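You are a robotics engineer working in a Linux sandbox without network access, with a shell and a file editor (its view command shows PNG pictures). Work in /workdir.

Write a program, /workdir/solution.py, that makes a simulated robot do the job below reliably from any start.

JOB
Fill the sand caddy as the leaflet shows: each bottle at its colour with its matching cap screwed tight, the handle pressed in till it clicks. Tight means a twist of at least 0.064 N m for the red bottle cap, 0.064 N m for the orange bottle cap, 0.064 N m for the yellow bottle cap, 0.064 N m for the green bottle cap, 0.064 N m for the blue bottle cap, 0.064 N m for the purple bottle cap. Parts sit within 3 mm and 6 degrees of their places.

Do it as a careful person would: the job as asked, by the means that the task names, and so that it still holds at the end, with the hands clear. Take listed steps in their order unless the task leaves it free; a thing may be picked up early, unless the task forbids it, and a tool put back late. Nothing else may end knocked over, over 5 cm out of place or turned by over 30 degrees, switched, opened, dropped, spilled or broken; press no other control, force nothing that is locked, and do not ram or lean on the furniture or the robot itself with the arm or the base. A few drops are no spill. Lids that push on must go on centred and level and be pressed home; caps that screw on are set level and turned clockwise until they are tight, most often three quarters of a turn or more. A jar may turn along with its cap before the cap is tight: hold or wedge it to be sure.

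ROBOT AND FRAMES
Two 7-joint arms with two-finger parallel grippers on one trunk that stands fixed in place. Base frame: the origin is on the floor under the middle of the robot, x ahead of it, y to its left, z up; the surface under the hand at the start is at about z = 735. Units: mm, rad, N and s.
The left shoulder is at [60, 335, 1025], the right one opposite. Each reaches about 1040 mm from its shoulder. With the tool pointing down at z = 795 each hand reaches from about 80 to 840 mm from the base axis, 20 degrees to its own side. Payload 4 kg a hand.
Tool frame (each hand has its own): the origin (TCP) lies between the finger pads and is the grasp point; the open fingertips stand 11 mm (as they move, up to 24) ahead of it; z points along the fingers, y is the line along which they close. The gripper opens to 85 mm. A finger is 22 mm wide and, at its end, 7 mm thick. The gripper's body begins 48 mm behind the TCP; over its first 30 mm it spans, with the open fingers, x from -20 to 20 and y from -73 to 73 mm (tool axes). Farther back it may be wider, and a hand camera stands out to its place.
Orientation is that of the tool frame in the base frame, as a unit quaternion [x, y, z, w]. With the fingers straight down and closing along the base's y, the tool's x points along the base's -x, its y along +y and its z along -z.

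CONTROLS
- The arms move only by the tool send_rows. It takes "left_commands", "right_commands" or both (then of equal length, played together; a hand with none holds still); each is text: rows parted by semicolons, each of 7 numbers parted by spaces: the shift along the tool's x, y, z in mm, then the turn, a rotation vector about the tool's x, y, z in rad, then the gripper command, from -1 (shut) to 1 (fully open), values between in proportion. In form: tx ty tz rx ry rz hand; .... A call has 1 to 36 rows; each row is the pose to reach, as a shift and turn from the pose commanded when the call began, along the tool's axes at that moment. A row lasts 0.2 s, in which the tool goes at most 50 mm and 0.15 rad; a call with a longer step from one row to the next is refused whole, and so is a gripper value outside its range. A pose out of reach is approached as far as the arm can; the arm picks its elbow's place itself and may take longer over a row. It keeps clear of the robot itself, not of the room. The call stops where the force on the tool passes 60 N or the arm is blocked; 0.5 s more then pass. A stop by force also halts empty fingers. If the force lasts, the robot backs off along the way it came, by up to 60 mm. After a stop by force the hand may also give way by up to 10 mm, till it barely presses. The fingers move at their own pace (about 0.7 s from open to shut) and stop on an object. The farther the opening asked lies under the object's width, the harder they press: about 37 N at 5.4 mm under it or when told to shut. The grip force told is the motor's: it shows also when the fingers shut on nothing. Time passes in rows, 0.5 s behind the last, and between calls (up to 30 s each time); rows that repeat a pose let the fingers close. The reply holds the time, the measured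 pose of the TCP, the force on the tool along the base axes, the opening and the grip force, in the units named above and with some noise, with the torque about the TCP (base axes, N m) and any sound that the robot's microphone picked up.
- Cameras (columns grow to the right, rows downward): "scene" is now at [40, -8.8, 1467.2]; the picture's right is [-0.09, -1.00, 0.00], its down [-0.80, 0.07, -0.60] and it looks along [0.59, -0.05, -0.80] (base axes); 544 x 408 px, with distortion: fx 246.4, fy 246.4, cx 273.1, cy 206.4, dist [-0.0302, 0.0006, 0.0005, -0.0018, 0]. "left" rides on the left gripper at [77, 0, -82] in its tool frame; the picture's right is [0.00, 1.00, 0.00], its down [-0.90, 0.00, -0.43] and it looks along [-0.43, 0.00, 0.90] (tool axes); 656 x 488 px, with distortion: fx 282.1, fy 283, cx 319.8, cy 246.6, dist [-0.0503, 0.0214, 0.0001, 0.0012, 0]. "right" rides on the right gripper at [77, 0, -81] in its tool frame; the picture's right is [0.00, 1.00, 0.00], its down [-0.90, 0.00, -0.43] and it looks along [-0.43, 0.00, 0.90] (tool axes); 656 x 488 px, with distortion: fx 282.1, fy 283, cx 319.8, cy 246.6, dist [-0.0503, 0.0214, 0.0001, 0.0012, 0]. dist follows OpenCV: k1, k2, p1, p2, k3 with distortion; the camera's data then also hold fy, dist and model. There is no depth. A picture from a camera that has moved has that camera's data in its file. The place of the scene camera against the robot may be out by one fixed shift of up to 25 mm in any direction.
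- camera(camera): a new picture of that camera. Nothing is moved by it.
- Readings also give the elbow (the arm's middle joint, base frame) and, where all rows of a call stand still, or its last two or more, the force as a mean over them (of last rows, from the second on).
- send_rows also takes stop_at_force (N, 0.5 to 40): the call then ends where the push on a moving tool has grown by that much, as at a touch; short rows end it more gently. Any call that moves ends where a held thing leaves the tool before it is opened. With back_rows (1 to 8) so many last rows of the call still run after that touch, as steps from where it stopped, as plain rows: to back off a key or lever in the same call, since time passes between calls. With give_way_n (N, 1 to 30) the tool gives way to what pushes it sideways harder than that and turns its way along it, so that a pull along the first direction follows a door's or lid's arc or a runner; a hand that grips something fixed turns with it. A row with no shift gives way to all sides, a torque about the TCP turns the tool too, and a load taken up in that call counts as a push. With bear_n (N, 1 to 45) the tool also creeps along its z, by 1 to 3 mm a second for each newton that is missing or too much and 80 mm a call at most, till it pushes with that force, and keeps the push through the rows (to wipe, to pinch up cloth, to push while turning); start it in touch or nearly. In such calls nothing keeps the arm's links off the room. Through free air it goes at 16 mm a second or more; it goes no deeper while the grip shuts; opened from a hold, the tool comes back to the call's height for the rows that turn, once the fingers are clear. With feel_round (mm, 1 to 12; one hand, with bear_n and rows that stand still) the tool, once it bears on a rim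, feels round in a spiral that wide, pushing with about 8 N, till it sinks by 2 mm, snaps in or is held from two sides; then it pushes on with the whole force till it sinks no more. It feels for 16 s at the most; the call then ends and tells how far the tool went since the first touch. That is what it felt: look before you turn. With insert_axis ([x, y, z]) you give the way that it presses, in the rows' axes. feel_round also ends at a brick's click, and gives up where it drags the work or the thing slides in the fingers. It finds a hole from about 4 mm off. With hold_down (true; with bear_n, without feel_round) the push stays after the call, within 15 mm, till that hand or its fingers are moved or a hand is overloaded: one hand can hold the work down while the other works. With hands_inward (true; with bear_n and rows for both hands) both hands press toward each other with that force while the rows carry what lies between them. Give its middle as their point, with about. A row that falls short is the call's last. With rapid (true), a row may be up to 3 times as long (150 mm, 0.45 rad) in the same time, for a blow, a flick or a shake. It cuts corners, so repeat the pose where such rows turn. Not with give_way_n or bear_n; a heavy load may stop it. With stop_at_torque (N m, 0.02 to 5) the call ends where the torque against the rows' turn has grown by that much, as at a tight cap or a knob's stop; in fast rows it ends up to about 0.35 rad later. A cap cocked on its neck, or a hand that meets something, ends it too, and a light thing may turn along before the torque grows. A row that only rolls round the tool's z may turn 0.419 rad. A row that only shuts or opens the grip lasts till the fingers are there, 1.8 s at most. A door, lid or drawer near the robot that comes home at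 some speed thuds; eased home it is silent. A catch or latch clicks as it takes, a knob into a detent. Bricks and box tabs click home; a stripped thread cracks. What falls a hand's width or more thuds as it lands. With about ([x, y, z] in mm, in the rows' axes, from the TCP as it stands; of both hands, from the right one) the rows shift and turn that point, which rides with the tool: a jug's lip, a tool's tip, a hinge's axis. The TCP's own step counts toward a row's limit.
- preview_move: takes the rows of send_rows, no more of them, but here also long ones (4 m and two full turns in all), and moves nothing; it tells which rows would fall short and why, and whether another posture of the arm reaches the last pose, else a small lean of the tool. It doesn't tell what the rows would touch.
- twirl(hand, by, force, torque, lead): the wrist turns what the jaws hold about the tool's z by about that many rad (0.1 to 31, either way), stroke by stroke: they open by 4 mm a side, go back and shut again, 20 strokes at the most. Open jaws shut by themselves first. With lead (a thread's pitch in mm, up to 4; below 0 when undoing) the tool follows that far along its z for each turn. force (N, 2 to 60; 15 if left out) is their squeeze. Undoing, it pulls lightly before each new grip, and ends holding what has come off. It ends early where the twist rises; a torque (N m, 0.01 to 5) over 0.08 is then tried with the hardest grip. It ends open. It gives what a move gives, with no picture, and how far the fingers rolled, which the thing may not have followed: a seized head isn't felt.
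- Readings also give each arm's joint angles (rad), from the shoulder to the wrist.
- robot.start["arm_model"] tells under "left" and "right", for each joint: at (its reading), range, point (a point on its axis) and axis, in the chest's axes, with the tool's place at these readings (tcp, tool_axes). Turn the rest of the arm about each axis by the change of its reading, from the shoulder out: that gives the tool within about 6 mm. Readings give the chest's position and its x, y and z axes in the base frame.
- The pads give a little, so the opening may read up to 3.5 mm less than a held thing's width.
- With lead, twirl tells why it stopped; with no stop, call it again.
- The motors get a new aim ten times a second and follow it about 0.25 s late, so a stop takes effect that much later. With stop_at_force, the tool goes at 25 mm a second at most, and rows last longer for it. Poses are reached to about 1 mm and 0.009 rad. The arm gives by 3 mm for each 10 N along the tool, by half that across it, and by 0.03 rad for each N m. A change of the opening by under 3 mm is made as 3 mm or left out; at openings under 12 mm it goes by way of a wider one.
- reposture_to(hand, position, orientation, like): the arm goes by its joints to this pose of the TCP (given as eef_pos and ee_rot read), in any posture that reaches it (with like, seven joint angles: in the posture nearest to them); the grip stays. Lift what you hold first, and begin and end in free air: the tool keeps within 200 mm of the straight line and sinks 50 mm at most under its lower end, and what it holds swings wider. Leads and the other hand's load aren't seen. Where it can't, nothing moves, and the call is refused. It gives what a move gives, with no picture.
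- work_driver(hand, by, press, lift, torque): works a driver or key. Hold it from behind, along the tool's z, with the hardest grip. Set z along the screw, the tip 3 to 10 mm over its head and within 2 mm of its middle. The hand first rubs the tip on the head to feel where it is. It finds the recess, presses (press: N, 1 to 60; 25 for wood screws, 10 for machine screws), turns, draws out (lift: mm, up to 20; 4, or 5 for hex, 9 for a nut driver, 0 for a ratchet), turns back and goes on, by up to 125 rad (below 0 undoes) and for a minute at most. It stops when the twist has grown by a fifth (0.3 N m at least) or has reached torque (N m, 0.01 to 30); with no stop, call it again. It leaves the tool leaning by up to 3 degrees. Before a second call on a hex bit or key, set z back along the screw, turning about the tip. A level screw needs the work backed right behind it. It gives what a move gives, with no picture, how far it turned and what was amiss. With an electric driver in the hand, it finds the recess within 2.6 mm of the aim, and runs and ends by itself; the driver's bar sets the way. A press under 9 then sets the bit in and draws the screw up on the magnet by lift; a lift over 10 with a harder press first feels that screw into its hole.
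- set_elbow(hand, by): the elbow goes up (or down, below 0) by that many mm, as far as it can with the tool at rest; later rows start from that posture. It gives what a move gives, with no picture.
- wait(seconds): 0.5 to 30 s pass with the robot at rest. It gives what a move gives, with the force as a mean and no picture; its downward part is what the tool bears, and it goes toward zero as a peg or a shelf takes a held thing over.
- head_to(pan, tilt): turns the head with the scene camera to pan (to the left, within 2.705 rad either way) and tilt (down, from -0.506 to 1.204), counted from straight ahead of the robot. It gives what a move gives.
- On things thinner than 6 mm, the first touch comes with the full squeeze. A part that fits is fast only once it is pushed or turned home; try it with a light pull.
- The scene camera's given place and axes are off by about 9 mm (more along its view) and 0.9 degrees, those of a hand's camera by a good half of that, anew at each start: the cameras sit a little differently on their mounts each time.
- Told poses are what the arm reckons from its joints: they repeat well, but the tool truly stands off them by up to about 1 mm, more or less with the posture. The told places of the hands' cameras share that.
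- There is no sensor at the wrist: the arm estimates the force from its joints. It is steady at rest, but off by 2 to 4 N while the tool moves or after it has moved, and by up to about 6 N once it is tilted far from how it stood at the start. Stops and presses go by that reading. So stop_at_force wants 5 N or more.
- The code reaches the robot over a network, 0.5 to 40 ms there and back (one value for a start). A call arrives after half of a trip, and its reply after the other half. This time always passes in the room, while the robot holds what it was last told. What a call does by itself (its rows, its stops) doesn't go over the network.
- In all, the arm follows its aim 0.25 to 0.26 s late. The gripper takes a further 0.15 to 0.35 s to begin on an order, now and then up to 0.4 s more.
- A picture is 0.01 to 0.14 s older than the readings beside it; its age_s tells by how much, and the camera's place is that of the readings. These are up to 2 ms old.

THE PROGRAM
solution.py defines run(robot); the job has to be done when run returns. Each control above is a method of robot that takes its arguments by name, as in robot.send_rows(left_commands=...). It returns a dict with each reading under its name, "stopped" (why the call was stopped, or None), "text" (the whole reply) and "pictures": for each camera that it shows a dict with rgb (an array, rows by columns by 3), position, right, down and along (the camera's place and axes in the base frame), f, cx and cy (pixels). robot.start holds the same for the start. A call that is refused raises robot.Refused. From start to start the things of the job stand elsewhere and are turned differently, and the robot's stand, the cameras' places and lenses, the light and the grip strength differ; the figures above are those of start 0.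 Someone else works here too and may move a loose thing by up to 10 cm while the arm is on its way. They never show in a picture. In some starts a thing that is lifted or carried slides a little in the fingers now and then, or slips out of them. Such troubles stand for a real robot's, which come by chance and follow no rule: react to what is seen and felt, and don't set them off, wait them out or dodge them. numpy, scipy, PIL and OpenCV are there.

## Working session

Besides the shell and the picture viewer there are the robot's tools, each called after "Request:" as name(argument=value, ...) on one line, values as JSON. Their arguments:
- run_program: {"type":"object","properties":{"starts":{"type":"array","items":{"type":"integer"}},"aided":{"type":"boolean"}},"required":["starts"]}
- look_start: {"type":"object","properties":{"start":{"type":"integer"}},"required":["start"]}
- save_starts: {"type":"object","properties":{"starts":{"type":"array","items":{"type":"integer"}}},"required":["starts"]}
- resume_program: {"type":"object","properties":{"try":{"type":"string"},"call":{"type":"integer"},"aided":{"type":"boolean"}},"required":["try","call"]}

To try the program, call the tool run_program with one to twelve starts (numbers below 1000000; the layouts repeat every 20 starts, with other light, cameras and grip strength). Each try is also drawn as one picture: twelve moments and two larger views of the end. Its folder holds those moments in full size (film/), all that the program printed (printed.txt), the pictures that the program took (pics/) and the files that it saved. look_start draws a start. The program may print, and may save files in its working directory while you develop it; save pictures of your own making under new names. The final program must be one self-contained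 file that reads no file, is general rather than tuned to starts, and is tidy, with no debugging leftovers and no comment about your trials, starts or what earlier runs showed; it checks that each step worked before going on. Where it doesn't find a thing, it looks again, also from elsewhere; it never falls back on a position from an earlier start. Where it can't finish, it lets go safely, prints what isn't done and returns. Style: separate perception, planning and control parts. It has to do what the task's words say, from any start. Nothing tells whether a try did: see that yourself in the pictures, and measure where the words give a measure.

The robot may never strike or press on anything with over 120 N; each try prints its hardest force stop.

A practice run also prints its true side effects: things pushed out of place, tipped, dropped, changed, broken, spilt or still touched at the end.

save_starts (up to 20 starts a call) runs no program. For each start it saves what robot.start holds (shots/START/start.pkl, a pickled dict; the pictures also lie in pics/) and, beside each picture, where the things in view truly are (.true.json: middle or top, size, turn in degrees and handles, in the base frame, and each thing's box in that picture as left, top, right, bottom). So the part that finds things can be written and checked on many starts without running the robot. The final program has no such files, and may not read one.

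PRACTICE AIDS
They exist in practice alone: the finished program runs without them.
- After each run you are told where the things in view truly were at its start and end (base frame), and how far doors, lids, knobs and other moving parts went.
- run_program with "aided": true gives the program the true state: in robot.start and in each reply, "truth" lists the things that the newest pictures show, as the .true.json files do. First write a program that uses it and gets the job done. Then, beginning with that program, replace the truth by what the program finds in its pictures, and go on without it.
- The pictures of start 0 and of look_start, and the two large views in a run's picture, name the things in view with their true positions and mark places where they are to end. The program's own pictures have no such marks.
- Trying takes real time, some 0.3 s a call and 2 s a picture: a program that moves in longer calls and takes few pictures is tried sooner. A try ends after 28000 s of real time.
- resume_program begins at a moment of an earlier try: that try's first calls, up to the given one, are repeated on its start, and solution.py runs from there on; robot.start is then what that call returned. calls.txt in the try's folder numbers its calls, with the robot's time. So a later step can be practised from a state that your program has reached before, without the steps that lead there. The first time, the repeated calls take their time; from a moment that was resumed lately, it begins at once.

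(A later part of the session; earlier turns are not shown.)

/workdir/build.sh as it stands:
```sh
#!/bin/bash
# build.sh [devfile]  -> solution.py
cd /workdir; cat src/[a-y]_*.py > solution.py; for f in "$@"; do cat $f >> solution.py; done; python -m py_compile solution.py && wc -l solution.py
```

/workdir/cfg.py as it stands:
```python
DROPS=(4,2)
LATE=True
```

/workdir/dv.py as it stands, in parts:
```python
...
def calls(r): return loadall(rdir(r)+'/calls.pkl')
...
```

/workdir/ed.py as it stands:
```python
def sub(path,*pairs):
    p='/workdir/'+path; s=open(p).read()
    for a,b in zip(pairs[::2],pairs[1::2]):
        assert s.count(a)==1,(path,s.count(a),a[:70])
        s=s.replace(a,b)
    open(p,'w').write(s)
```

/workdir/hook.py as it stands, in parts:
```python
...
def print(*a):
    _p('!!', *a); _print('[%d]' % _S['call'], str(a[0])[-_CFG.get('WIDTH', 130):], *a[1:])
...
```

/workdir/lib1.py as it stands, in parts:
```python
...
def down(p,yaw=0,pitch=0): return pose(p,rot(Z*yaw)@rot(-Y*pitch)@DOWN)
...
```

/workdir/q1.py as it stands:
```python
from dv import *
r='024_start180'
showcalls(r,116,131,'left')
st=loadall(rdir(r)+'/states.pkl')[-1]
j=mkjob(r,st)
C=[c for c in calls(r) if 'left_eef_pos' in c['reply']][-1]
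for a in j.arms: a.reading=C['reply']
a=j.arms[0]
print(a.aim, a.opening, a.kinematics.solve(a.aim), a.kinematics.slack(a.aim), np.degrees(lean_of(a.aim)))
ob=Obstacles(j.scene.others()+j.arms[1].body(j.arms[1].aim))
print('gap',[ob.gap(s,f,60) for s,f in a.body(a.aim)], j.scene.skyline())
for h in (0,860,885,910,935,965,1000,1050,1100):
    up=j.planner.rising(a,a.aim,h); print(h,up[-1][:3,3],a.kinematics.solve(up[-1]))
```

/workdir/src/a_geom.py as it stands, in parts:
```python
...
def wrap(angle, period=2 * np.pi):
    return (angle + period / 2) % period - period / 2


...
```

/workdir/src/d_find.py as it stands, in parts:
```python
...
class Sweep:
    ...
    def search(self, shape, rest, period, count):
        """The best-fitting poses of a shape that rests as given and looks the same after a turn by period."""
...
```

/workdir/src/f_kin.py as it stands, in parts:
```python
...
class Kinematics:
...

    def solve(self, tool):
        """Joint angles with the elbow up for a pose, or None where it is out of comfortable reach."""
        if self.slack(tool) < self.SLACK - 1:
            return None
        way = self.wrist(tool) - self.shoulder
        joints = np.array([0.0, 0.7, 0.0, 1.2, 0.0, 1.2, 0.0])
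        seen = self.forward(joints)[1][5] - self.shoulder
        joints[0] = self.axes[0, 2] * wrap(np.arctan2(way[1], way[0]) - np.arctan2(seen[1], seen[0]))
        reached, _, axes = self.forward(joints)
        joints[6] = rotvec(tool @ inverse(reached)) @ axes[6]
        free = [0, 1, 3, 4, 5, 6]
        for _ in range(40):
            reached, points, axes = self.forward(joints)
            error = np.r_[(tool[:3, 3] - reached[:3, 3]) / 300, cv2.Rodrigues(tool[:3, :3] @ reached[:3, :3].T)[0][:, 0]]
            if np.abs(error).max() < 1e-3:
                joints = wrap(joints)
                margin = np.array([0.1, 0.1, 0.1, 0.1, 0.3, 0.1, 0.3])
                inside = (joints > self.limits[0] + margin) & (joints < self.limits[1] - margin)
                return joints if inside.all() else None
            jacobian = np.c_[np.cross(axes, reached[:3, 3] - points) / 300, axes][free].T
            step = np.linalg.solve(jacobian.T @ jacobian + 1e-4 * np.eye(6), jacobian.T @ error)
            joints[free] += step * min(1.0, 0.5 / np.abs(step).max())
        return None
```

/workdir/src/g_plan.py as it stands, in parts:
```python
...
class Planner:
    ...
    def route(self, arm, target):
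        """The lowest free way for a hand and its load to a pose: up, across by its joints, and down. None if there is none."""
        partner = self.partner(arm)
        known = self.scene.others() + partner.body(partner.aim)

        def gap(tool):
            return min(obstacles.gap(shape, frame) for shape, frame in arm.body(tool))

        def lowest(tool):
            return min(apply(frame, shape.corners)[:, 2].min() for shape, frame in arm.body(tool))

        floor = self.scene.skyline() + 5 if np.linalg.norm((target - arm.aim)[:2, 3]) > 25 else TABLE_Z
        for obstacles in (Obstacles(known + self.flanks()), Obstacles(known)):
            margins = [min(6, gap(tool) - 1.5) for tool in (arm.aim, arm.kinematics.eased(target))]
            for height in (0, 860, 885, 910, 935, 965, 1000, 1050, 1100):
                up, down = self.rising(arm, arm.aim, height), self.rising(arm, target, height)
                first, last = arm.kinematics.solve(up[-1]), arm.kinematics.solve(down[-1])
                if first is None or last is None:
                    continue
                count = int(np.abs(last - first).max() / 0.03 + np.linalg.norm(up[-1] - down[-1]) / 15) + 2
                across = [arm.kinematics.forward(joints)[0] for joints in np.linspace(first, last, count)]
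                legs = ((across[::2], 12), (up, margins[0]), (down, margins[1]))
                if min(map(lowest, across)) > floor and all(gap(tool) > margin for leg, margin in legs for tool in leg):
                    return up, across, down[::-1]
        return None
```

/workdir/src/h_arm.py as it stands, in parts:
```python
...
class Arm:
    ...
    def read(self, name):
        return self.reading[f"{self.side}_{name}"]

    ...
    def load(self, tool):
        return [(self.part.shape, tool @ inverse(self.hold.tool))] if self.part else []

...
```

```bash
cd /workdir && cat > /tmp/p.py <<'EOF'
from ed import sub
sub('src/f_kin.py',
'''    def solve(self, tool):
        """Joint angles with the elbow up for a pose, or None where it is out of comfortable reach."""''',
'''    def solve(self, tool, present=None):
        """Joint angles with the elbow up for a pose, or None where it is out of comfortable reach.

        For a pose that the arm is in already, give its present angles: then it need not be comfortable.
        """''',
'''                joints = wrap(joints)
''',
'''                if present is not None:
                    return present + wrap(joints - present)
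                joints = wrap(joints)
''')
sub('src/g_plan.py',
'''                first, last = arm.kinematics.solve(up[-1]), arm.kinematics.solve(down[-1])
''',
'''                first, last = arm.kinematics.solve(up[-1], np.array(arm.read("joint angles"))), arm.kinematics.solve(down[-1])
''')
EOF
PYTHONPATH=. python /tmp/p.py && ./build.sh hook.py && cat >> q1.py <<'EOF'
legs=j.planner.route(a,a.home); print(legs and [len(l) for l in legs], a.kinematics.limits)
EOF
OMP_NUM_THREADS=1 python q1.py | tail -3; grep -n "install" runs/024_start180/log.txt | head -8
```

```text
2382 solution.py
1100 [ 494.3    1.6 1100. ] None
[1, 114, 1] [[-3.05 -2.2  -3.05  0.03 -3.05 -2.04 -3.05]
 [ 3.05  2.2   3.05  2.53  3.05  2.04  3.05]]
33:[  63  174.4] install red bottle
47:[  78  206.3] install red bottle
63:[ 107  258.9] install orange bottle
75:[ 120  274.5] install orange bottle
78:[ 131  297.7] install orange bottle
81:[ 131  297.7] install orange bottle
84:[ 131  297.7] install orange bottle
87:[ 131  297.7] install orange bottle
```

```bash
cd /workdir && : > cfg.py && cp -r src bak/src_025 && ./build.sh && (python -m pyflakes solution.py || true); grep -n "truth\|open(\|pickle\|workdir" solution.py
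```

```text
2227 solution.py
python3.13: No module named pyflakes
```

Request:
run_program(starts=[200,201,202,203,204,205,206,207,208,209])

```text
start 200: the program ran to its end; ended at 1122 s after 437 calls; force stops 0; side effects: none; picture: runs/025_start200/film.png
truly, at the start (base frame, mm): sand caddy middle [532.0, -5.0, 749.0], turned -3.0 degrees; red sand bottle middle [650.0, 264.0, 782.0], turned 33.0 degrees; orange sand bottle middle [517.0, 173.0, 782.0], turned -90.0 degrees; yellow sand bottle middle [572.0, 273.0, 782.0], turned -27.0 degrees; green sand bottle middle [696.0, 188.0, 782.0], turned -5.0 degrees; blue sand bottle middle [504.0, 284.0, 782.0], turned 14.0 degrees; purple sand bottle middle [595.0, 173.0, 782.0], turned -90.0 degrees; white sand funnel middle [641.0, -202.0, 776.0], turned 167.0 degrees; pink sand spoon middle [670.0, -250.0, 797.0], turned -90.0 degrees; teal sand brush middle [670.0, -290.0, 799.0], turned -90.0 degrees; red bottle cap middle [516.0, -247.0, 753.0], turned -86.0 degrees; orange bottle cap middle [581.0, -336.0, 753.0], turned -90.0 degrees; yellow bottle cap middle [536.0, -183.0, 753.0], turned -48.0 degrees; green bottle cap middle [483.0, -192.0, 753.0], turned 83.0 degrees; blue bottle cap middle [515.0, -336.0, 753.0], turned -90.0 degrees; purple bottle cap middle [581.0, -289.0, 753.0], turned 119.0 degrees
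truly, at the end (base frame, mm): sand caddy middle [532.0, -5.0, 749.0], turned -3.0 degrees; red sand bottle middle [469.0, 50.0, 780.0], turned -2.0 degrees; orange sand bottle middle [534.0, 47.0, 780.0], turned -93.0 degrees; yellow sand bottle middle [601.0, 44.0, 780.0], turned -3.0 degrees; green sand bottle middle [463.0, -54.0, 780.0], turned -2.0 degrees; blue sand bottle middle [529.0, -57.0, 780.0], turned -3.0 degrees; purple sand bottle middle [595.0, -60.0, 780.0], turned -92.0 degrees; white sand funnel middle [467.0, -1.0, 773.0], turned -151.0 degrees; pink sand spoon middle [586.0, -7.0, 792.0], turned 179.0 degrees; teal sand brush middle [618.0, -9.0, 793.0], turned -120.0 degrees; red bottle cap middle [469.0, 50.0, 812.0], turned -132.0 degrees; orange bottle cap middle [534.0, 47.0, 812.0], turned 12.0 degrees; yellow bottle cap middle [601.0, 44.0, 812.0], turned -37.0 degrees; green bottle cap middle [463.0, -54.0, 812.0], turned 111.0 degrees; blue bottle cap middle [529.0, -57.0, 812.0], turned -63.0 degrees; purple bottle cap middle [595.0, -60.0, 813.0], turned 148.0 degrees
Trying to put in the red cap: the fingers missed the red cap.
Trying to put in the blue bottle: the blue bottle left the left hand.
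The caddy is filled.

start 201: the program ran to its end; ended at 1187 s after 480 calls; force stops 0; side effects: none; picture: runs/025_start201/film.png
truly, at the start (base frame, mm): sand caddy middle [715.0, -48.0, 749.0], turned 81.0 degrees; red sand bottle middle [803.0, 206.0, 782.0], turned -5.0 degrees; orange sand bottle middle [604.0, 176.0, 782.0], turned -162.0 degrees; yellow sand bottle middle [695.0, 207.0, 782.0], turned -90.0 degrees; green sand bottle middle [750.0, 102.0, 782.0], turned -2.0 degrees; blue sand bottle middle [621.0, 239.0, 782.0], turned 150.0 degrees; purple sand bottle middle [695.0, 123.0, 782.0], turned -90.0 degrees; white sand funnel middle [745.0, -250.0, 776.0], turned -5.0 degrees; pink sand spoon middle [770.0, -300.0, 797.0], turned -90.0 degrees; teal sand brush middle [770.0, -340.0, 799.0], turned -90.0 degrees; red bottle cap middle [615.0, -320.0, 753.0], turned -90.0 degrees; orange bottle cap middle [684.0, -399.0, 753.0], turned 11.0 degrees; yellow bottle cap middle [681.0, -254.0, 753.0], turned -90.0 degrees; green bottle cap middle [601.0, -254.0, 753.0], turned 135.0 degrees; blue bottle cap middle [615.0, -386.0, 753.0], turned -90.0 degrees; purple bottle cap middle [681.0, -320.0, 753.0], turned -90.0 degrees
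truly, at the end (base frame, mm): sand caddy middle [514.0, -28.0, 749.0], turned 81.0 degrees; red sand bottle middle [453.0, -85.0, 780.0], turned -7.0 degrees; orange sand bottle middle [463.0, -20.0, 780.0], turned 171.0 degrees; yellow sand bottle middle [472.0, 45.0, 780.0], turned -99.0 degrees; green sand bottle middle [555.0, -101.0, 780.0], turned -8.0 degrees; blue sand bottle middle [566.0, -36.0, 780.0], turned 172.0 degrees; purple sand bottle middle [576.0, 29.0, 780.0], turned -97.0 degrees; white sand funnel middle [505.0, -93.0, 773.0], turned 16.0 degrees; pink sand spoon middle [522.0, 23.0, 791.0], turned -99.0 degrees; teal sand brush middle [528.0, 57.0, 793.0], turned 21.0 degrees; red bottle cap middle [453.0, -85.0, 812.0], turned -66.0 degrees; orange bottle cap middle [463.0, -20.0, 812.0], turned 52.0 degrees; yellow bottle cap middle [472.0, 45.0, 812.0], turned -39.0 degrees; green bottle cap middle [555.0, -101.0, 812.0], turned 141.0 degrees; blue bottle cap middle [566.0, -36.0, 812.0], turned -53.0 degrees; purple bottle cap middle [576.0, 29.0, 812.0], turned -52.0 degrees
The caddy is filled.

start 202: the program ran to its end; ended at 1203 s after 461 calls; force stops 0; side effects: none; picture: runs/025_start202/film.png
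truly, at the start (base frame, mm): sand caddy middle [595.0, -27.0, 749.0], turned -81.0 degrees; red sand bottle middle [661.0, 226.0, 782.0], turned 1.0 degrees; orange sand bottle middle [502.0, 134.0, 782.0], turned 94.0 degrees; yellow sand bottle middle [595.0, 257.0, 782.0], turned -90.0 degrees; green sand bottle middle [711.0, 77.0, 752.0], turned 129.0 degrees; blue sand bottle middle [511.0, 292.0, 782.0], turned 81.0 degrees; purple sand bottle middle [566.0, 162.0, 782.0], turned 154.0 degrees; white sand funnel middle [695.0, -190.0, 776.0], turned -70.0 degrees; pink sand spoon middle [670.0, -250.0, 797.0], turned -90.0 degrees; teal sand brush middle [670.0, -290.0, 799.0], turned -90.0 degrees; red bottle cap middle [515.0, -270.0, 753.0], turned -90.0 degrees; orange bottle cap middle [567.0, -320.0, 753.0], turned 65.0 degrees; yellow bottle cap middle [619.0, -201.0, 753.0], turned -19.0 degrees; green bottle cap middle [525.0, -179.0, 753.0], turned 169.0 degrees; blue bottle cap middle [515.0, -336.0, 753.0], turned -90.0 degrees; purple bottle cap middle [609.0, -261.0, 753.0], turned 54.0 degrees
truly, at the end (base frame, mm): sand caddy middle [533.0, -7.0, 749.0], turned -82.0 degrees; red sand bottle middle [576.0, 65.0, 780.0], turned 7.0 degrees; orange sand bottle middle [585.0, 0.0, 780.0], turned 97.0 degrees; yellow sand bottle middle [593.0, -66.0, 780.0], turned -172.0 degrees; green sand bottle middle [473.0, 51.0, 780.0], turned 8.0 degrees; blue sand bottle middle [481.0, -14.0, 780.0], turned 8.0 degrees; purple sand bottle middle [490.0, -79.0, 780.0], turned 99.0 degrees; white sand funnel middle [525.0, 59.0, 773.0], turned -47.0 degrees; pink sand spoon middle [540.0, -58.0, 791.0], turned -83.0 degrees; teal sand brush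 middle [543.0, -92.0, 793.0], turned -7.0 degrees; red bottle cap middle [576.0, 65.0, 812.0], turned -68.0 degrees; orange bottle cap middle [585.0, 0.0, 812.0], turned 85.0 degrees; yellow bottle cap middle [593.0, -66.0, 812.0], turned -11.0 degrees; green bottle cap middle [473.0, 51.0, 812.0], turned -168.0 degrees; blue bottle cap middle [481.0, -14.0, 812.0], turned -52.0 degrees; purple bottle cap middle [490.0, -79.0, 812.0], turned 78.0 degrees
Trying to put in the orange cap: the fingers missed the orange cap.
The caddy is filled.

start 203: the program ran to its end; ended at 1149 s after 444 calls; force stops 0; side effects: none; picture: runs/025_start203/film.png
truly, at the start (base frame, mm): sand caddy middle [646.0, -117.0, 749.0], turned 89.0 degrees; red sand bottle middle [791.0, 181.0, 782.0], turned 121.0 degrees; orange sand bottle middle [646.0, 82.0, 782.0], turned -83.0 degrees; yellow sand bottle middle [694.0, 178.0, 782.0], turned -87.0 degrees; green sand bottle middle [784.0, 101.0, 782.0], turned -31.0 degrees; blue sand bottle middle [586.0, 158.0, 782.0], turned -60.0 degrees; purple sand bottle middle [694.0, 72.0, 782.0], turned -84.0 degrees; white sand funnel middle [738.0, -300.0, 776.0], turned 72.0 degrees; pink sand spoon middle [770.0, -350.0, 797.0], turned -90.0 degrees; teal sand brush middle [770.0, -390.0, 799.0], turned -90.0 degrees; red bottle cap middle [615.0, -370.0, 753.0], turned -90.0 degrees; orange bottle cap middle [682.0, -419.0, 753.0], turned -93.0 degrees; yellow bottle cap middle [678.0, -282.0, 753.0], turned 89.0 degrees; green bottle cap middle [587.0, -313.0, 753.0], turned -67.0 degrees; blue bottle cap middle [617.0, -424.0, 753.0], turned 138.0 degrees; purple bottle cap middle [681.0,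 -370.0, 753.0], turned -90.0 degrees
truly, at the end (base frame, mm): sand caddy middle [488.0, -80.0, 749.0], turned 69.0 degrees; red sand bottle middle [416.0, -124.0, 780.0], turned 70.0 degrees; orange sand bottle middle [439.0, -62.0, 780.0], turned -111.0 degrees; yellow sand bottle middle [462.0, 0.0, 780.0], turned -110.0 degrees; green sand bottle middle [513.0, -161.0, 780.0], turned -22.0 degrees; blue sand bottle middle [536.0, -99.0, 780.0], turned -20.0 degrees; purple sand bottle middle [559.0, -37.0, 780.0], turned -111.0 degrees; white sand funnel middle [465.0, -142.0, 773.0], turned 81.0 degrees; pink sand spoon middle [507.0, -31.0, 791.0], turned -111.0 degrees; teal sand brush middle [519.0, 0.0, 793.0], turned 39.0 degrees; red bottle cap middle [416.0, -124.0, 812.0], turned -20.0 degrees; orange bottle cap middle [439.0, -62.0, 812.0], turned 5.0 degrees; yellow bottle cap middle [462.0, 0.0, 812.0], turned 130.0 degrees; green bottle cap middle [513.0, -161.0, 812.0], turned -44.0 degrees; blue bottle cap middle [536.0, -99.0, 812.0], turned 177.0 degrees; purple bottle cap middle [559.0, -37.0, 812.0], turned -65.0 degrees
Trying to put in the yellow bottle: the yellow bottle left the left hand.
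The caddy is filled.

start 204: the program ran to its end; ended at 1072 s after 412 calls; force stops 0; side effects: none; picture: runs/025_start204/film.png
truly, at the start (base frame, mm): sand caddy middle [552.0, -18.0, 749.0], turned -116.0 degrees; red sand bottle middle [687.0, 243.0, 782.0], turned -42.0 degrees; orange sand bottle middle [486.0, 198.0, 782.0], turned 127.0 degrees; yellow sand bottle middle [609.0, 261.0, 782.0], turned -108.0 degrees; green sand bottle middle [657.0, 176.0, 782.0], turned -90.0 degrees; blue sand bottle middle [491.0, 295.0, 782.0], turned 88.0 degrees; purple sand bottle middle [583.0, 151.0, 782.0], turned -14.0 degrees; white sand funnel middle [670.0, -196.0, 779.0], turned -90.0 degrees; pink sand spoon middle [670.0, -251.0, 797.0], turned -90.0 degrees; teal sand brush middle [670.0, -291.0, 799.0], turned -90.0 degrees; red bottle cap middle [515.0, -271.0, 753.0], turned -90.0 degrees; orange bottle cap middle [599.0, -369.0, 753.0], turned 160.0 degrees; yellow bottle cap middle [581.0, -205.0, 753.0], turned -90.0 degrees; green bottle cap middle [485.0, -220.0, 753.0], turned -89.0 degrees; blue bottle cap middle [515.0, -337.0, 753.0], turned -90.0 degrees; purple bottle cap middle [569.0, -298.0, 753.0], turned 79.0 degrees
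truly, at the end (base frame, mm): sand caddy middle [552.0, -17.0, 749.0], turned -116.0 degrees; red sand bottle middle [627.0, 20.0, 780.0], turned -26.0 degrees; orange sand bottle middle [598.0, -40.0, 780.0], turned 154.0 degrees; yellow sand bottle middle [569.0, -99.0, 780.0], turned -116.0 degrees; green sand bottle middle [533.0, 65.0, 780.0], turned -117.0 degrees; blue sand bottle middle [505.0, 6.0, 780.0], turned 65.0 degrees; purple sand bottle middle [476.0, -54.0, 780.0], turned -25.0 degrees; white sand funnel middle [581.0, 42.0, 773.0], turned -101.0 degrees; pink sand spoon middle [529.0, -64.0, 791.0], turned -114.0 degrees; teal sand brush middle [514.0, -95.0, 793.0], turned -142.0 degrees; red bottle cap middle [627.0, 20.0, 812.0], turned -56.0 degrees; orange bottle cap middle [598.0, -40.0, 812.0], turned -136.0 degrees; yellow bottle cap middle [569.0, -99.0, 812.0], turned -40.0 degrees; green bottle cap middle [533.0, 65.0, 812.0], turned -56.0 degrees; blue bottle cap middle [505.0, 6.0, 812.0], turned -55.0 degrees; purple bottle cap middle [476.0, -54.0, 812.0], turned 100.0 degrees
Trying to put in the yellow cap: the fingers missed the yellow cap.
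The caddy is filled.

start 205: the program ran to its end; ended at 1181 s after 465 calls; force stops 0; side effects: none; picture: runs/025_start205/film.png
truly, at the start (base frame, mm): sand caddy middle [600.0, 31.0, 749.0], turned -99.0 degrees; red sand bottle middle [712.0, 330.0, 782.0], turned -156.0 degrees; orange sand bottle middle [551.0, 243.0, 782.0], turned -18.0 degrees; yellow sand bottle middle [652.0, 346.0, 782.0], turned 92.0 degrees; green sand bottle middle [755.0, 248.0, 782.0], turned -171.0 degrees; blue sand bottle middle [576.0, 401.0, 752.0], turned -9.0 degrees; purple sand bottle middle [665.0, 194.0, 782.0], turned 45.0 degrees; white sand funnel middle [720.0, -145.0, 779.0], turned -90.0 degrees; pink sand spoon middle [720.0, -200.0, 797.0], turned -90.0 degrees; teal sand brush middle [720.0, -240.0, 799.0], turned -90.0 degrees; red bottle cap middle [565.0, -220.0, 753.0], turned -90.0 degrees; orange bottle cap middle [631.0, -286.0, 753.0], turned -90.0 degrees; yellow bottle cap middle [637.0, -136.0, 753.0], turned 13.0 degrees; green bottle cap middle [551.0, -150.0, 753.0], turned 147.0 degrees; blue bottle cap middle [565.0, -286.0, 753.0], turned -90.0 degrees; purple bottle cap middle [667.0, -203.0, 753.0], turned 23.0 degrees
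truly, at the end (base frame, mm): sand caddy middle [520.0, 31.0, 749.0], turned -98.0 degrees; red sand bottle middle [581.0, 89.0, 780.0], turned 172.0 degrees; orange sand bottle middle [571.0, 23.0, 780.0], turned -8.0 degrees; yellow sand bottle middle [562.0, -42.0, 780.0], turned 83.0 degrees; green sand bottle middle [478.0, 104.0, 780.0], turned 172.0 degrees; blue sand bottle middle [468.0, 38.0, 780.0], turned -97.0 degrees; purple sand bottle middle [459.0, -27.0, 780.0], turned 82.0 degrees; white sand funnel middle [530.0, 96.0, 773.0], turned -83.0 degrees; pink sand spoon middle [513.0, -20.0, 791.0], turned -100.0 degrees; teal sand brush middle [508.0, -54.0, 793.0], turned -143.0 degrees; red bottle cap middle [581.0, 89.0, 812.0], turned -67.0 degrees; orange bottle cap middle [571.0, 23.0, 812.0], turned -68.0 degrees; yellow bottle cap middle [562.0, -42.0, 812.0], turned 35.0 degrees; green bottle cap middle [478.0, 104.0, 812.0], turned -175.0 degrees; blue bottle cap middle [468.0, 38.0, 812.0], turned -52.0 degrees; purple bottle cap middle [459.0, -27.0, 812.0], turned 45.0 degrees
Trying to put in the orange cap: the fingers missed the orange cap.
The caddy is filled.

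start 206: the program ran to its end; ended at 1180 s after 450 calls; force stops 0; side effects: none; picture: runs/025_start206/film.png
truly, at the start (base frame, mm): sand caddy middle [648.0, 36.0, 749.0], turned -161.0 degrees; red sand bottle middle [716.0, 327.0, 782.0], turned -171.0 degrees; orange sand bottle middle [595.0, 244.0, 782.0], turned 94.0 degrees; yellow sand bottle middle [649.0, 281.0, 782.0], turned 127.0 degrees; green sand bottle middle [751.0, 191.0, 782.0], turned 6.0 degrees; blue sand bottle middle [545.0, 346.0, 782.0], turned -1.0 degrees; purple sand bottle middle [645.0, 223.0, 782.0], turned -90.0 degrees; white sand funnel middle [740.0, -151.0, 776.0], turned 86.0 degrees; pink sand spoon middle [720.0, -200.0, 797.0], turned -90.0 degrees; teal sand brush middle [720.0, -240.0, 799.0], turned -90.0 degrees; red bottle cap middle [549.0, -198.0, 753.0], turned -5.0 degrees; orange bottle cap middle [631.0, -286.0, 753.0], turned -90.0 degrees; yellow bottle cap middle [631.0, -154.0, 753.0], turned -90.0 degrees; green bottle cap middle [565.0, -154.0, 753.0], turned -90.0 degrees; blue bottle cap middle [565.0, -286.0, 753.0], turned -90.0 degrees; purple bottle cap middle [612.0, -196.0, 753.0], turned -179.0 degrees
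truly, at the end (base frame, mm): sand caddy middle [529.0, 15.0, 749.0], turned -162.0 degrees; red sand bottle middle [608.0, -14.0, 780.0], turned 108.0 degrees; orange sand bottle middle [545.0, -35.0, 780.0], turned 19.0 degrees; yellow sand bottle middle [482.0, -56.0, 780.0], turned 109.0 degrees; green sand bottle middle [575.0, 85.0, 780.0], turned 17.0 degrees; blue sand bottle middle [513.0, 64.0, 780.0], turned -70.0 degrees; purple sand bottle middle [450.0, 44.0, 780.0], turned -162.0 degrees; white sand funnel middle [592.0, 36.0, 773.0], turned 150.0 degrees; pink sand spoon middle [480.0, -2.0, 791.0], turned -161.0 degrees; teal sand brush middle [447.0, -11.0, 793.0], turned -118.0 degrees; red bottle cap middle [608.0, -14.0, 812.0], turned -18.0 degrees; orange bottle cap middle [545.0, -35.0, 812.0], turned -87.0 degrees; yellow bottle cap middle [482.0, -56.0, 812.0], turned -101.0 degrees; green bottle cap middle [575.0, 85.0, 812.0], turned -73.0 degrees; blue bottle cap middle [513.0, 64.0, 812.0], turned -55.0 degrees; purple bottle cap middle [450.0, 44.0, 812.0], turned -145.0 degrees
Trying to put in the yellow cap: the fingers met something on the way to the yellow cap.
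The caddy is filled.

start 207: the program ran to its end; ended at 1102 s after 414 calls; force stops 0; side effects: none; picture: runs/025_start207/film.png
truly, at the start (base frame, mm): sand caddy middle [575.0, 85.0, 749.0], turned -107.0 degrees; red sand bottle middle [673.0, 357.0, 782.0], turned -90.0 degrees; orange sand bottle middle [495.0, 294.0, 782.0], turned 140.0 degrees; yellow sand bottle middle [620.0, 397.0, 782.0], turned 146.0 degrees; green sand bottle middle [690.0, 249.0, 782.0], turned 79.0 degrees; blue sand bottle middle [492.0, 388.0, 782.0], turned 97.0 degrees; purple sand bottle middle [592.0, 300.0, 782.0], turned 65.0 degrees; white sand funnel middle [694.0, -95.0, 776.0], turned -179.0 degrees; pink sand spoon middle [670.0, -150.0, 797.0], turned -90.0 degrees; teal sand brush middle [670.0, -190.0, 799.0], turned -90.0 degrees; red bottle cap middle [515.0, -170.0, 753.0], turned -90.0 degrees; orange bottle cap middle [600.0, -261.0, 753.0], turned 144.0 degrees; yellow bottle cap middle [569.0, -91.0, 753.0], turned 103.0 degrees; green bottle cap middle [515.0, -104.0, 753.0], turned -90.0 degrees; blue bottle cap middle [515.0, -236.0, 753.0], turned -90.0 degrees; purple bottle cap middle [621.0, -157.0, 753.0], turned -137.0 degrees
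truly, at the end (base frame, mm): sand caddy middle [476.0, 66.0, 749.0], turned -107.0 degrees; red sand bottle middle [545.0, 114.0, 780.0], turned -106.0 degrees; orange sand bottle middle [526.0, 51.0, 780.0], turned 164.0 degrees; yellow sand bottle middle [508.0, -12.0, 780.0], turned 163.0 degrees; green sand bottle middle [445.0, 144.0, 780.0], turned 75.0 degrees; blue sand bottle middle [427.0, 80.0, 780.0], turned 73.0 degrees; purple sand bottle middle [407.0, 17.0, 780.0], turned 74.0 degrees; white sand funnel middle [496.0, 130.0, 773.0], turned 178.0 degrees; pink sand spoon middle [462.0, 16.0, 791.0], turned -110.0 degrees; teal sand brush middle [452.0, -16.0, 793.0], turned -137.0 degrees; red bottle cap middle [545.0, 114.0, 812.0], turned -77.0 degrees; orange bottle cap middle [526.0, 51.0, 812.0], turned -156.0 degrees; yellow bottle cap middle [508.0, -12.0, 812.0], turned 85.0 degrees; green bottle cap middle [445.0, 144.0, 812.0], turned -75.0 degrees; blue bottle cap middle [427.0, 80.0, 812.0], turned -62.0 degrees; purple bottle cap middle [407.0, 17.0, 812.0], turned -106.0 degrees
The caddy is filled.

start 208: the program ran to its end; ended at 1221 s after 476 calls; force stops 0; side effects: none; picture: runs/025_start208/film.png
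truly, at the start (base frame, mm): sand caddy middle [605.0, -33.0, 749.0], turned -4.0 degrees; red sand bottle middle [695.0, 245.0, 782.0], turned 51.0 degrees; orange sand bottle middle [541.0, 183.0, 782.0], turned -118.0 degrees; yellow sand bottle middle [621.0, 260.0, 782.0], turned -176.0 degrees; green sand bottle middle [690.0, 157.0, 782.0], turned 5.0 degrees; blue sand bottle middle [543.0, 259.0, 782.0], turned 73.0 degrees; purple sand bottle middle [621.0, 189.0, 782.0], turned 8.0 degrees; white sand funnel middle [670.0, -195.0, 779.0], turned -90.0 degrees; pink sand spoon middle [670.0, -250.0, 797.0], turned -90.0 degrees; teal sand brush middle [670.0, -290.0, 799.0], turned -90.0 degrees; red bottle cap middle [533.0, -273.0, 753.0], turned -148.0 degrees; orange bottle cap middle [581.0, -336.0, 753.0], turned -90.0 degrees; yellow bottle cap middle [607.0, -207.0, 753.0], turned -23.0 degrees; green bottle cap middle [508.0, -211.0, 753.0], turned 1.0 degrees; blue bottle cap middle [529.0, -360.0, 753.0], turned -66.0 degrees; purple bottle cap middle [581.0, -270.0, 753.0], turned -90.0 degrees
truly, at the end (base frame, mm): sand caddy middle [525.0, -12.0, 749.0], turned -5.0 degrees; red sand bottle middle [463.0, 45.0, 780.0], turned 85.0 degrees; orange sand bottle middle [529.0, 40.0, 780.0], turned -94.0 degrees; yellow sand bottle middle [595.0, 34.0, 780.0], turned 176.0 degrees; green sand bottle middle [455.0, -59.0, 780.0], turned -4.0 degrees; blue sand bottle middle [520.0, -65.0, 780.0], turned 86.0 degrees; purple sand bottle middle [586.0, -70.0, 780.0], turned -4.0 degrees; white sand funnel middle [460.0, -6.0, 773.0], turned -50.0 degrees; pink sand spoon middle [577.0, -17.0, 791.0], turned 174.0 degrees; teal sand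 brush middle [611.0, -20.0, 793.0], turned -125.0 degrees; red bottle cap middle [463.0, 45.0, 812.0], turned -107.0 degrees; orange bottle cap middle [529.0, 40.0, 812.0], turned -9.0 degrees; yellow bottle cap middle [595.0, 34.0, 812.0], turned -12.0 degrees; green bottle cap middle [455.0, -59.0, 812.0], turned 13.0 degrees; blue bottle cap middle [520.0, -65.0, 812.0], turned -41.0 degrees; purple bottle cap middle [586.0, -70.0, 812.0], turned 145.0 degrees
Trying to put in the orange cap: the fingers missed the orange cap.
Trying to put in the purple cap: the purple cap left the right hand.
The caddy is filled.

start 209: the program ran to its end; ended at 1092 s after 422 calls; force stops 0; side effects: none; picture: runs/025_start209/film.png
truly, at the start (base frame, mm): sand caddy middle [611.0, 38.0, 749.0], turned -159.0 degrees; red sand bottle middle [670.0, 333.0, 782.0], turned -32.0 degrees; orange sand bottle middle [485.0, 257.0, 782.0], turned 73.0 degrees; yellow sand bottle middle [589.0, 348.0, 782.0], turned 92.0 degrees; green sand bottle middle [669.0, 248.0, 782.0], turned 176.0 degrees; blue sand bottle middle [493.0, 349.0, 782.0], turned -1.0 degrees; purple sand bottle middle [582.0, 231.0, 782.0], turned -95.0 degrees; white sand funnel middle [625.0, -146.0, 776.0], turned -65.0 degrees; pink sand spoon middle [670.0, -200.0, 797.0], turned -90.0 degrees; teal sand brush middle [670.0, -240.0, 799.0], turned -90.0 degrees; red bottle cap middle [515.0, -220.0, 753.0], turned -90.0 degrees; orange bottle cap middle [605.0, -290.0, 753.0], turned -135.0 degrees; yellow bottle cap middle [625.0, -205.0, 753.0], turned -10.0 degrees; green bottle cap middle [515.0, -144.0, 753.0], turned -44.0 degrees; blue bottle cap middle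 [551.0, -303.0, 753.0], turned -163.0 degrees; purple bottle cap middle [581.0, -220.0, 753.0], turned -90.0 degrees
truly, at the end (base frame, mm): sand caddy middle [534.0, 20.0, 749.0], turned -161.0 degrees; red sand bottle middle [613.0, -7.0, 780.0], turned -70.0 degrees; orange sand bottle middle [551.0, -29.0, 780.0], turned 20.0 degrees; yellow sand bottle middle [489.0, -51.0, 780.0], turned 21.0 degrees; green sand bottle middle [579.0, 91.0, 780.0], turned -160.0 degrees; blue sand bottle middle [516.0, 69.0, 780.0], turned -70.0 degrees; purple sand bottle middle [454.0, 47.0, 780.0], turned -159.0 degrees; white sand funnel middle [596.0, 43.0, 773.0], turned 0.0 degrees; pink sand spoon middle [485.0, 3.0, 791.0], turned -159.0 degrees; teal sand brush middle [453.0, -8.0, 793.0], turned -146.0 degrees; red bottle cap middle [613.0, -7.0, 812.0], turned -71.0 degrees; orange bottle cap middle [551.0, -29.0, 812.0], turned -145.0 degrees; yellow bottle cap middle [489.0, -51.0, 812.0], turned -5.0 degrees; green bottle cap middle [579.0, 91.0, 812.0], turned -23.0 degrees; blue bottle cap middle [516.0, 69.0, 812.0], turned -128.0 degrees; purple bottle cap middle [454.0, 47.0, 812.0], turned -53.0 degrees
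The caddy is filled.
```

```bash
cd /workdir && cp solution.py bak/solution_025.py && ls runs/025_start200 runs/025_start200/film; ls runs/025_start200/pics | head -12; ls runs/025_start200/pics | wc -l; sed -n 150,175p runs/025_start200/calls.txt | cut -c1-200
```

```text
runs/025_start200:
calls.txt
film
film.png
pics
printed.txt
solution.py

runs/025_start200/film:
00_0s.png
01_37s.png
02_67s.png
03_107s.png
04_172s.png
05_222s.png
06_262s.png
07_330s.png
08_503s.png
09_672s.png
10_936s.png
11_1122s.png
000_left.json
000_left.png
000_right.json
000_right.png
000_scene.json
000_scene.png
006_left.json
006_left.png
009_left.json
009_left.png
012_left.json
012_left.png
232
150 328.6 s send_rows
151 329.8 s send_rows
152 331.5 s send_rows
153 332.1 s camera
154 333.4 s send_rows
155 335.1 s send_rows
156 391.9 s twirl
157 392.9 s send_rows
158 392.9 s camera
159 396.5 s send_rows
160 397.2 s send_rows
161 397.2 s camera
162 398.1 s send_rows
163 400.8 s send_rows
164 402.6 s send_rows
165 403.9 s send_rows
166 405.2 s send_rows
167 409.0 s send_rows
168 409.0 s camera
169 410.4 s send_rows
170 410.4 s camera
171 411.4 s send_rows
172 413.9 s send_rows
173 415.0 s send_rows
174 416.7 s send_rows
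175 417.3 s camera
```

View /workdir/runs/025_start200/film.png

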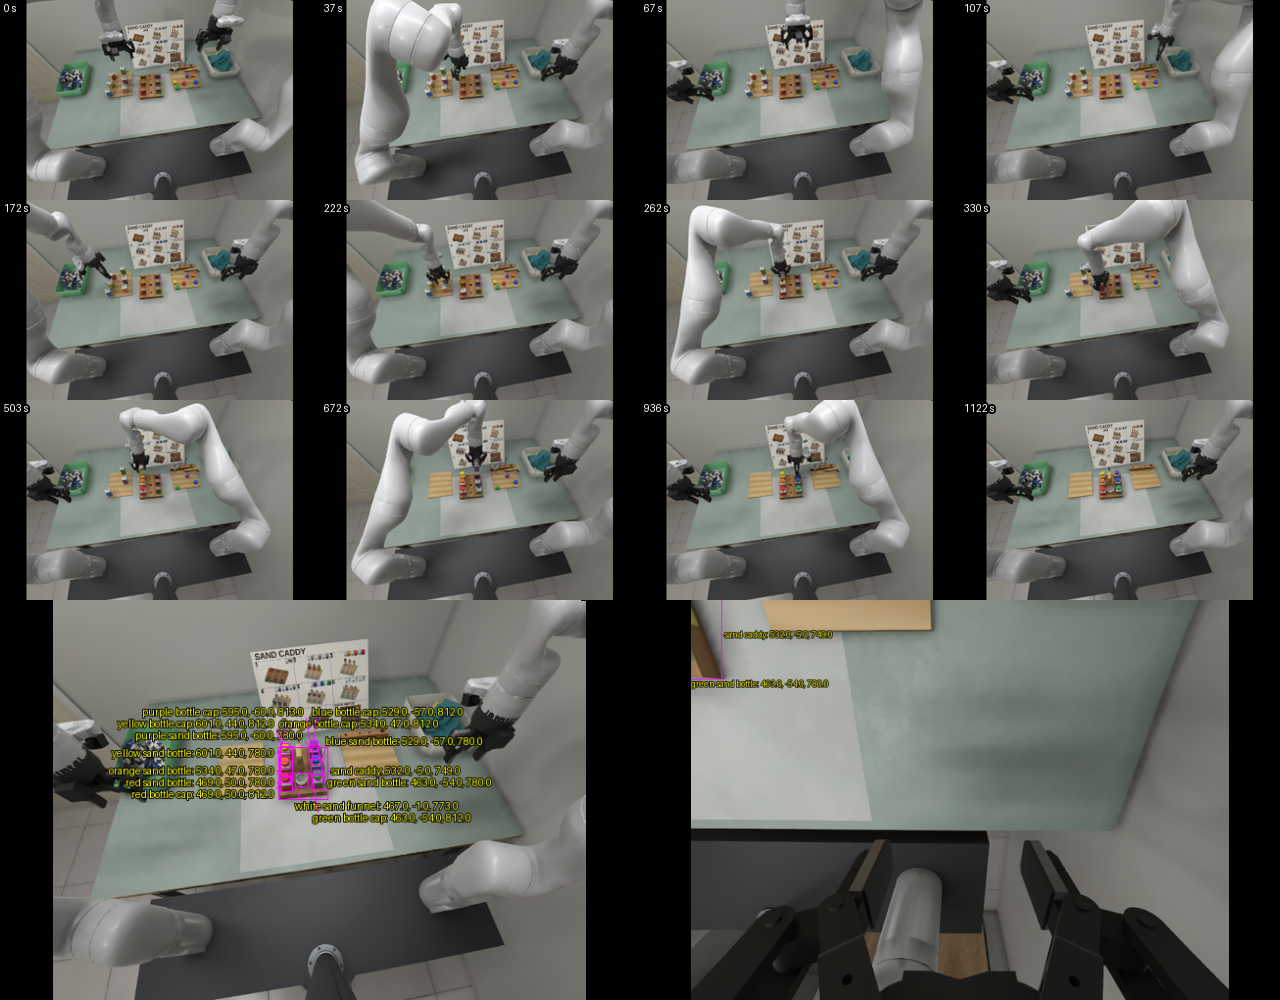

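```bash
cd /workdir && cat > endpics.py <<'EOF'
import sys,glob,cv2,numpy as np,os
ims=[]
for d in sorted(glob.glob('/workdir/runs/%s_*'%sys.argv[1])):
    f=sorted(glob.glob(d+'/pics/*.png'),key=lambda f:int(os.path.basename(f).split('_')[0]))[-1]
    im=cv2.imread(f)[20:340,140:500].copy(); cv2.putText(im,d.split('start')[1],(5,20),0,0.7,(0,0,255),2); ims.append(im)
while len(ims)%4: ims.append(ims[0]*0)
cv2.imwrite('/workdir/o.png',np.vstack([np.hstack(ims[i:i+4]) for i in range(0,len(ims),4)]))
EOF
python endpics.py 025; ls runs/025_start200/pics | grep png | awk -F_ '$1>105 && $1<155' | tr '\n' ' '; sed -n 112,148p runs/025_start200/calls.txt | tr '\n' ';'
```

```text
110_left.png 113_left.png 118_left.png 120_left.png 129_left.png 131_left.png 137_left.png 141_right.png 150_right.png 152_right.png 112 263.1 s send_rows;113 264.9 s send_rows;114 264.9 s camera;115 269.6 s send_rows;116 272.0 s send_rows;117 272.7 s send_rows;118 272.7 s camera;119 273.6 s send_rows;120 276.3 s send_rows;121 277.6 s send_rows;122 279.0 s send_rows;123 279.9 s send_rows;124 281.3 s send_rows;125 282.5 s send_rows;126 282.5 s camera;127 286.4 s send_rows;128 286.4 s camera;129 288.9 s reposture_to;130 290.5 s send_rows;131 290.5 s camera;132 297.2 s send_rows;133 300.7 s send_rows;134 300.8 s camera;135 303.4 s send_rows;136 303.5 s camera;137 312.9 s send_rows;138 313.6 s send_rows;139 313.6 s camera;140 314.6 s send_rows;141 317.3 s send_rows;142 318.6 s send_rows;143 319.9 s send_rows;144 321.4 s send_rows;145 323.7 s send_rows;146 323.7 s camera;147 325.2 s send_rows;148 325.2 s camera;
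```

View /workdir/o.png

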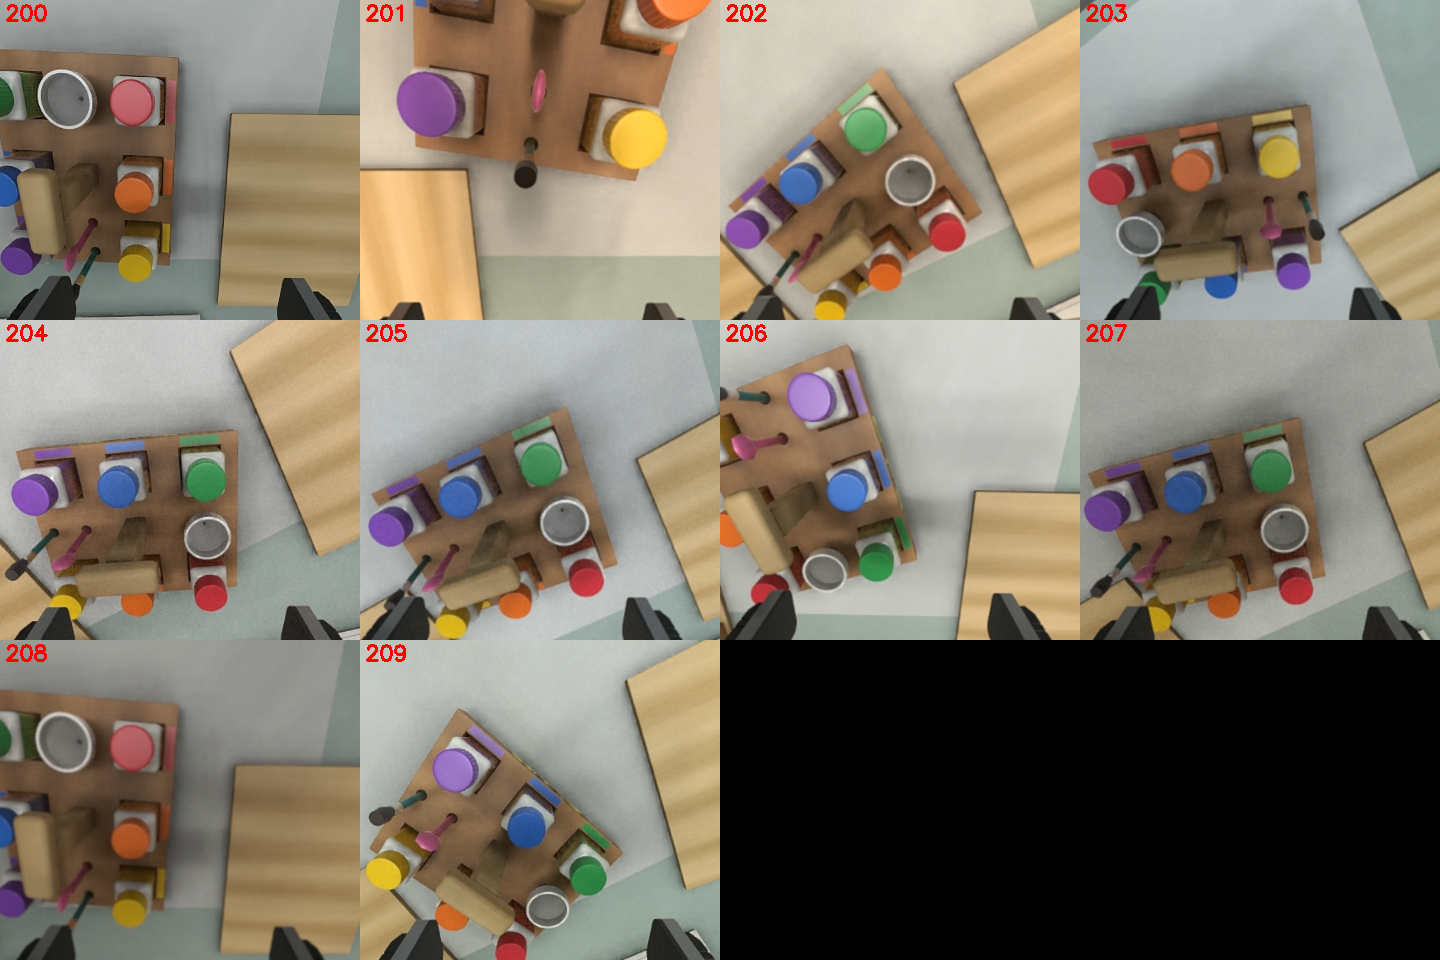

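```bash
cd /workdir && python - <<'EOF'
import glob,os,cv2,numpy as np,json
d='runs/025_start200'
F=sorted(glob.glob(d+'/pics/*.png'),key=lambda f:int(os.path.basename(f).split('_')[0]))[3:]
C=[l.split() for l in open(d+'/calls.txt') if 'camera' in l]
print(len(F),len(C))
ims=[]
for f,c in zip(F,C):
    if c[0] in ('118','139'):
        print(f,c,json.load(open(f[:-3]+'json'))['position']); ims.append(cv2.imread(f))
cv2.imwrite('o.png',np.hstack(ims))
EOF
```

```text
113 113
runs/025_start200/pics/141_right.png ['118', '272.7', 's', 'camera'] [589.8, -226.2, 915.7]
runs/025_start200/pics/165_right.png ['139', '313.6', 's', 'camera'] [593.6, -175.0, 916.8]
```

View /workdir/o.png

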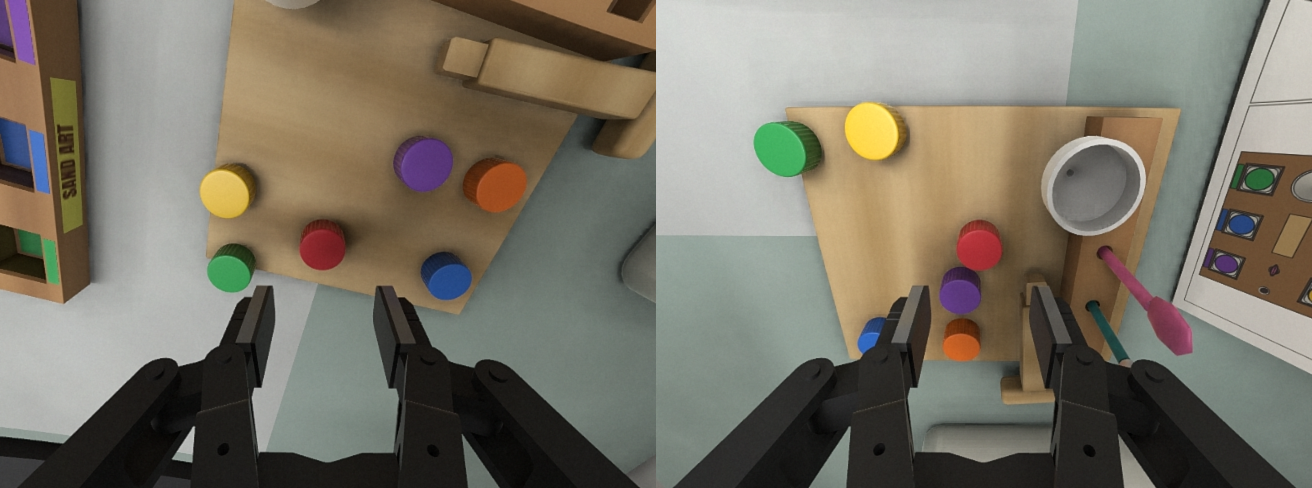

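```bash
cd /workdir && cat > q2.py <<'EOF'
import glob,re,collections
D=collections.defaultdict(list)
for f in sorted(glob.glob('runs/0[12][0-9]_*/log.txt')):
    if f<'runs/016': continue
    part=None; touch=False; last=None
    for l in open(f):
        m=re.search(r'line_up -> (.*) home',l)
        if m: part=m.group(1).split()[-1]; touch=False; continue
        if part and 'touch' in l: touch=True; continue
        m=re.search(r'feel -> short ([\d.]+)',l)
        if m and part: D[part].append((float(m.group(1)),touch,f[5:17])); part=None
        elif '!!' in l: part=None
import numpy as np
for k,v in D.items():
    s=np.array([x[0] for x in v]); print(k,len(v),'pct',np.percentile(s,[0,5,50,95,100]),'no touch',[x for x in v if not x[1]][:6])
EOF
python q2.py; cat src/a_geom.py | sed -n 1,60p
```

```text
bottle 324 pct [ 3.9    4.3    5.8    6.685 24.6  ] no touch [(4.2, False, '017_start81/'), (4.7, False, '017_start82/'), (5.7, False, '017_start91/')]
cap 308 pct [3.2 4.3 4.8 5.2 5.7] no touch [(4.6, False, '017_start97/'), (4.6, False, '017_start97/'), (4.5, False, '017_start98/'), (4.0, False, '017_start99/'), (3.2, False, '018_start116'), (4.4, False, '018_start116')]
brush 49 pct [3.8  3.98 5.1  5.4  5.6 ] no touch [(3.8, False, '016_start75/')]
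spoon 46 pct [ 0.9    1.825  4.1    5.375 24.4  ] no touch [(3.3, False, '016_start64/'), (1.8, False, '016_start68/'), (0.9, False, '016_start73/'), (1.0, False, '016_start75/'), (3.9, False, '017_start83/'), (4.4, False, '017_start93/')]
funnel 45 pct [ 1.2   3.56  4.6   8.68 23.8 ] no touch [(1.2, False, '016_start64/'), (3.8, False, '016_start67/'), (2.6, False, '016_start75/'), (4.5, False, '017_start98/'), (4.0, False, '024_start185')]
handle 43 pct [ 6.6  6.8  7.4  9.8 25.4] no touch []
"""Fills the sand caddy as its leaflet shows: bottles and caps, brush, spoon, funnel and handle.

Perception fits models of the kit's parts to the hand cameras' pictures and keeps their poses in a Scene.
Planning chooses holds, hand-overs, viewpoints and routes that keep clear of that scene.
Control moves the arms, checks each step by eye and by touch, and tries again after a setback.
"""

import collections
import contextlib
import functools
import itertools

import cv2
import numpy as np
from scipy.optimize import least_squares, linear_sum_assignment
from scipy.spatial import ConvexHull
from scipy.spatial.transform import Rotation

# ======================================================================
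# Geometry. Poses are 4x4 matrices; lengths are mm, angles rad.
# ======================================================================

X, Y, Z = np.eye(3)


def pose(position=(0, 0, 0), rotation=None):
    result = np.eye(4)
    result[:3, 3] = position
    if rotation is not None:
        result[:3, :3] = rotation
    return result


def rot(vector):
    return cv2.Rodrigues(np.asarray(vector, float))[0]


def rotvec(matrix):
    return Rotation.from_matrix(matrix[:3, :3]).as_rotvec()


def shift(x=0.0, y=0.0, z=0.0):
    return pose((x, y, z))


def turn(axis, angle):
    return pose(rotation=rot(np.asarray(axis, float) * angle))


def inverse(frame):
    return pose(-frame[:3, :3].T @ frame[:3, 3], frame[:3, :3].T)


def apply(frame, points):
    return np.asarray(points, float) @ frame[:3, :3].T + frame[:3, 3]


def unit(vectors):
    vectors = np.asarray(vectors, float)
    return vectors / np.maximum(np.linalg.norm(vectors, axis=-1, keepdims=True), 1e-9)
```

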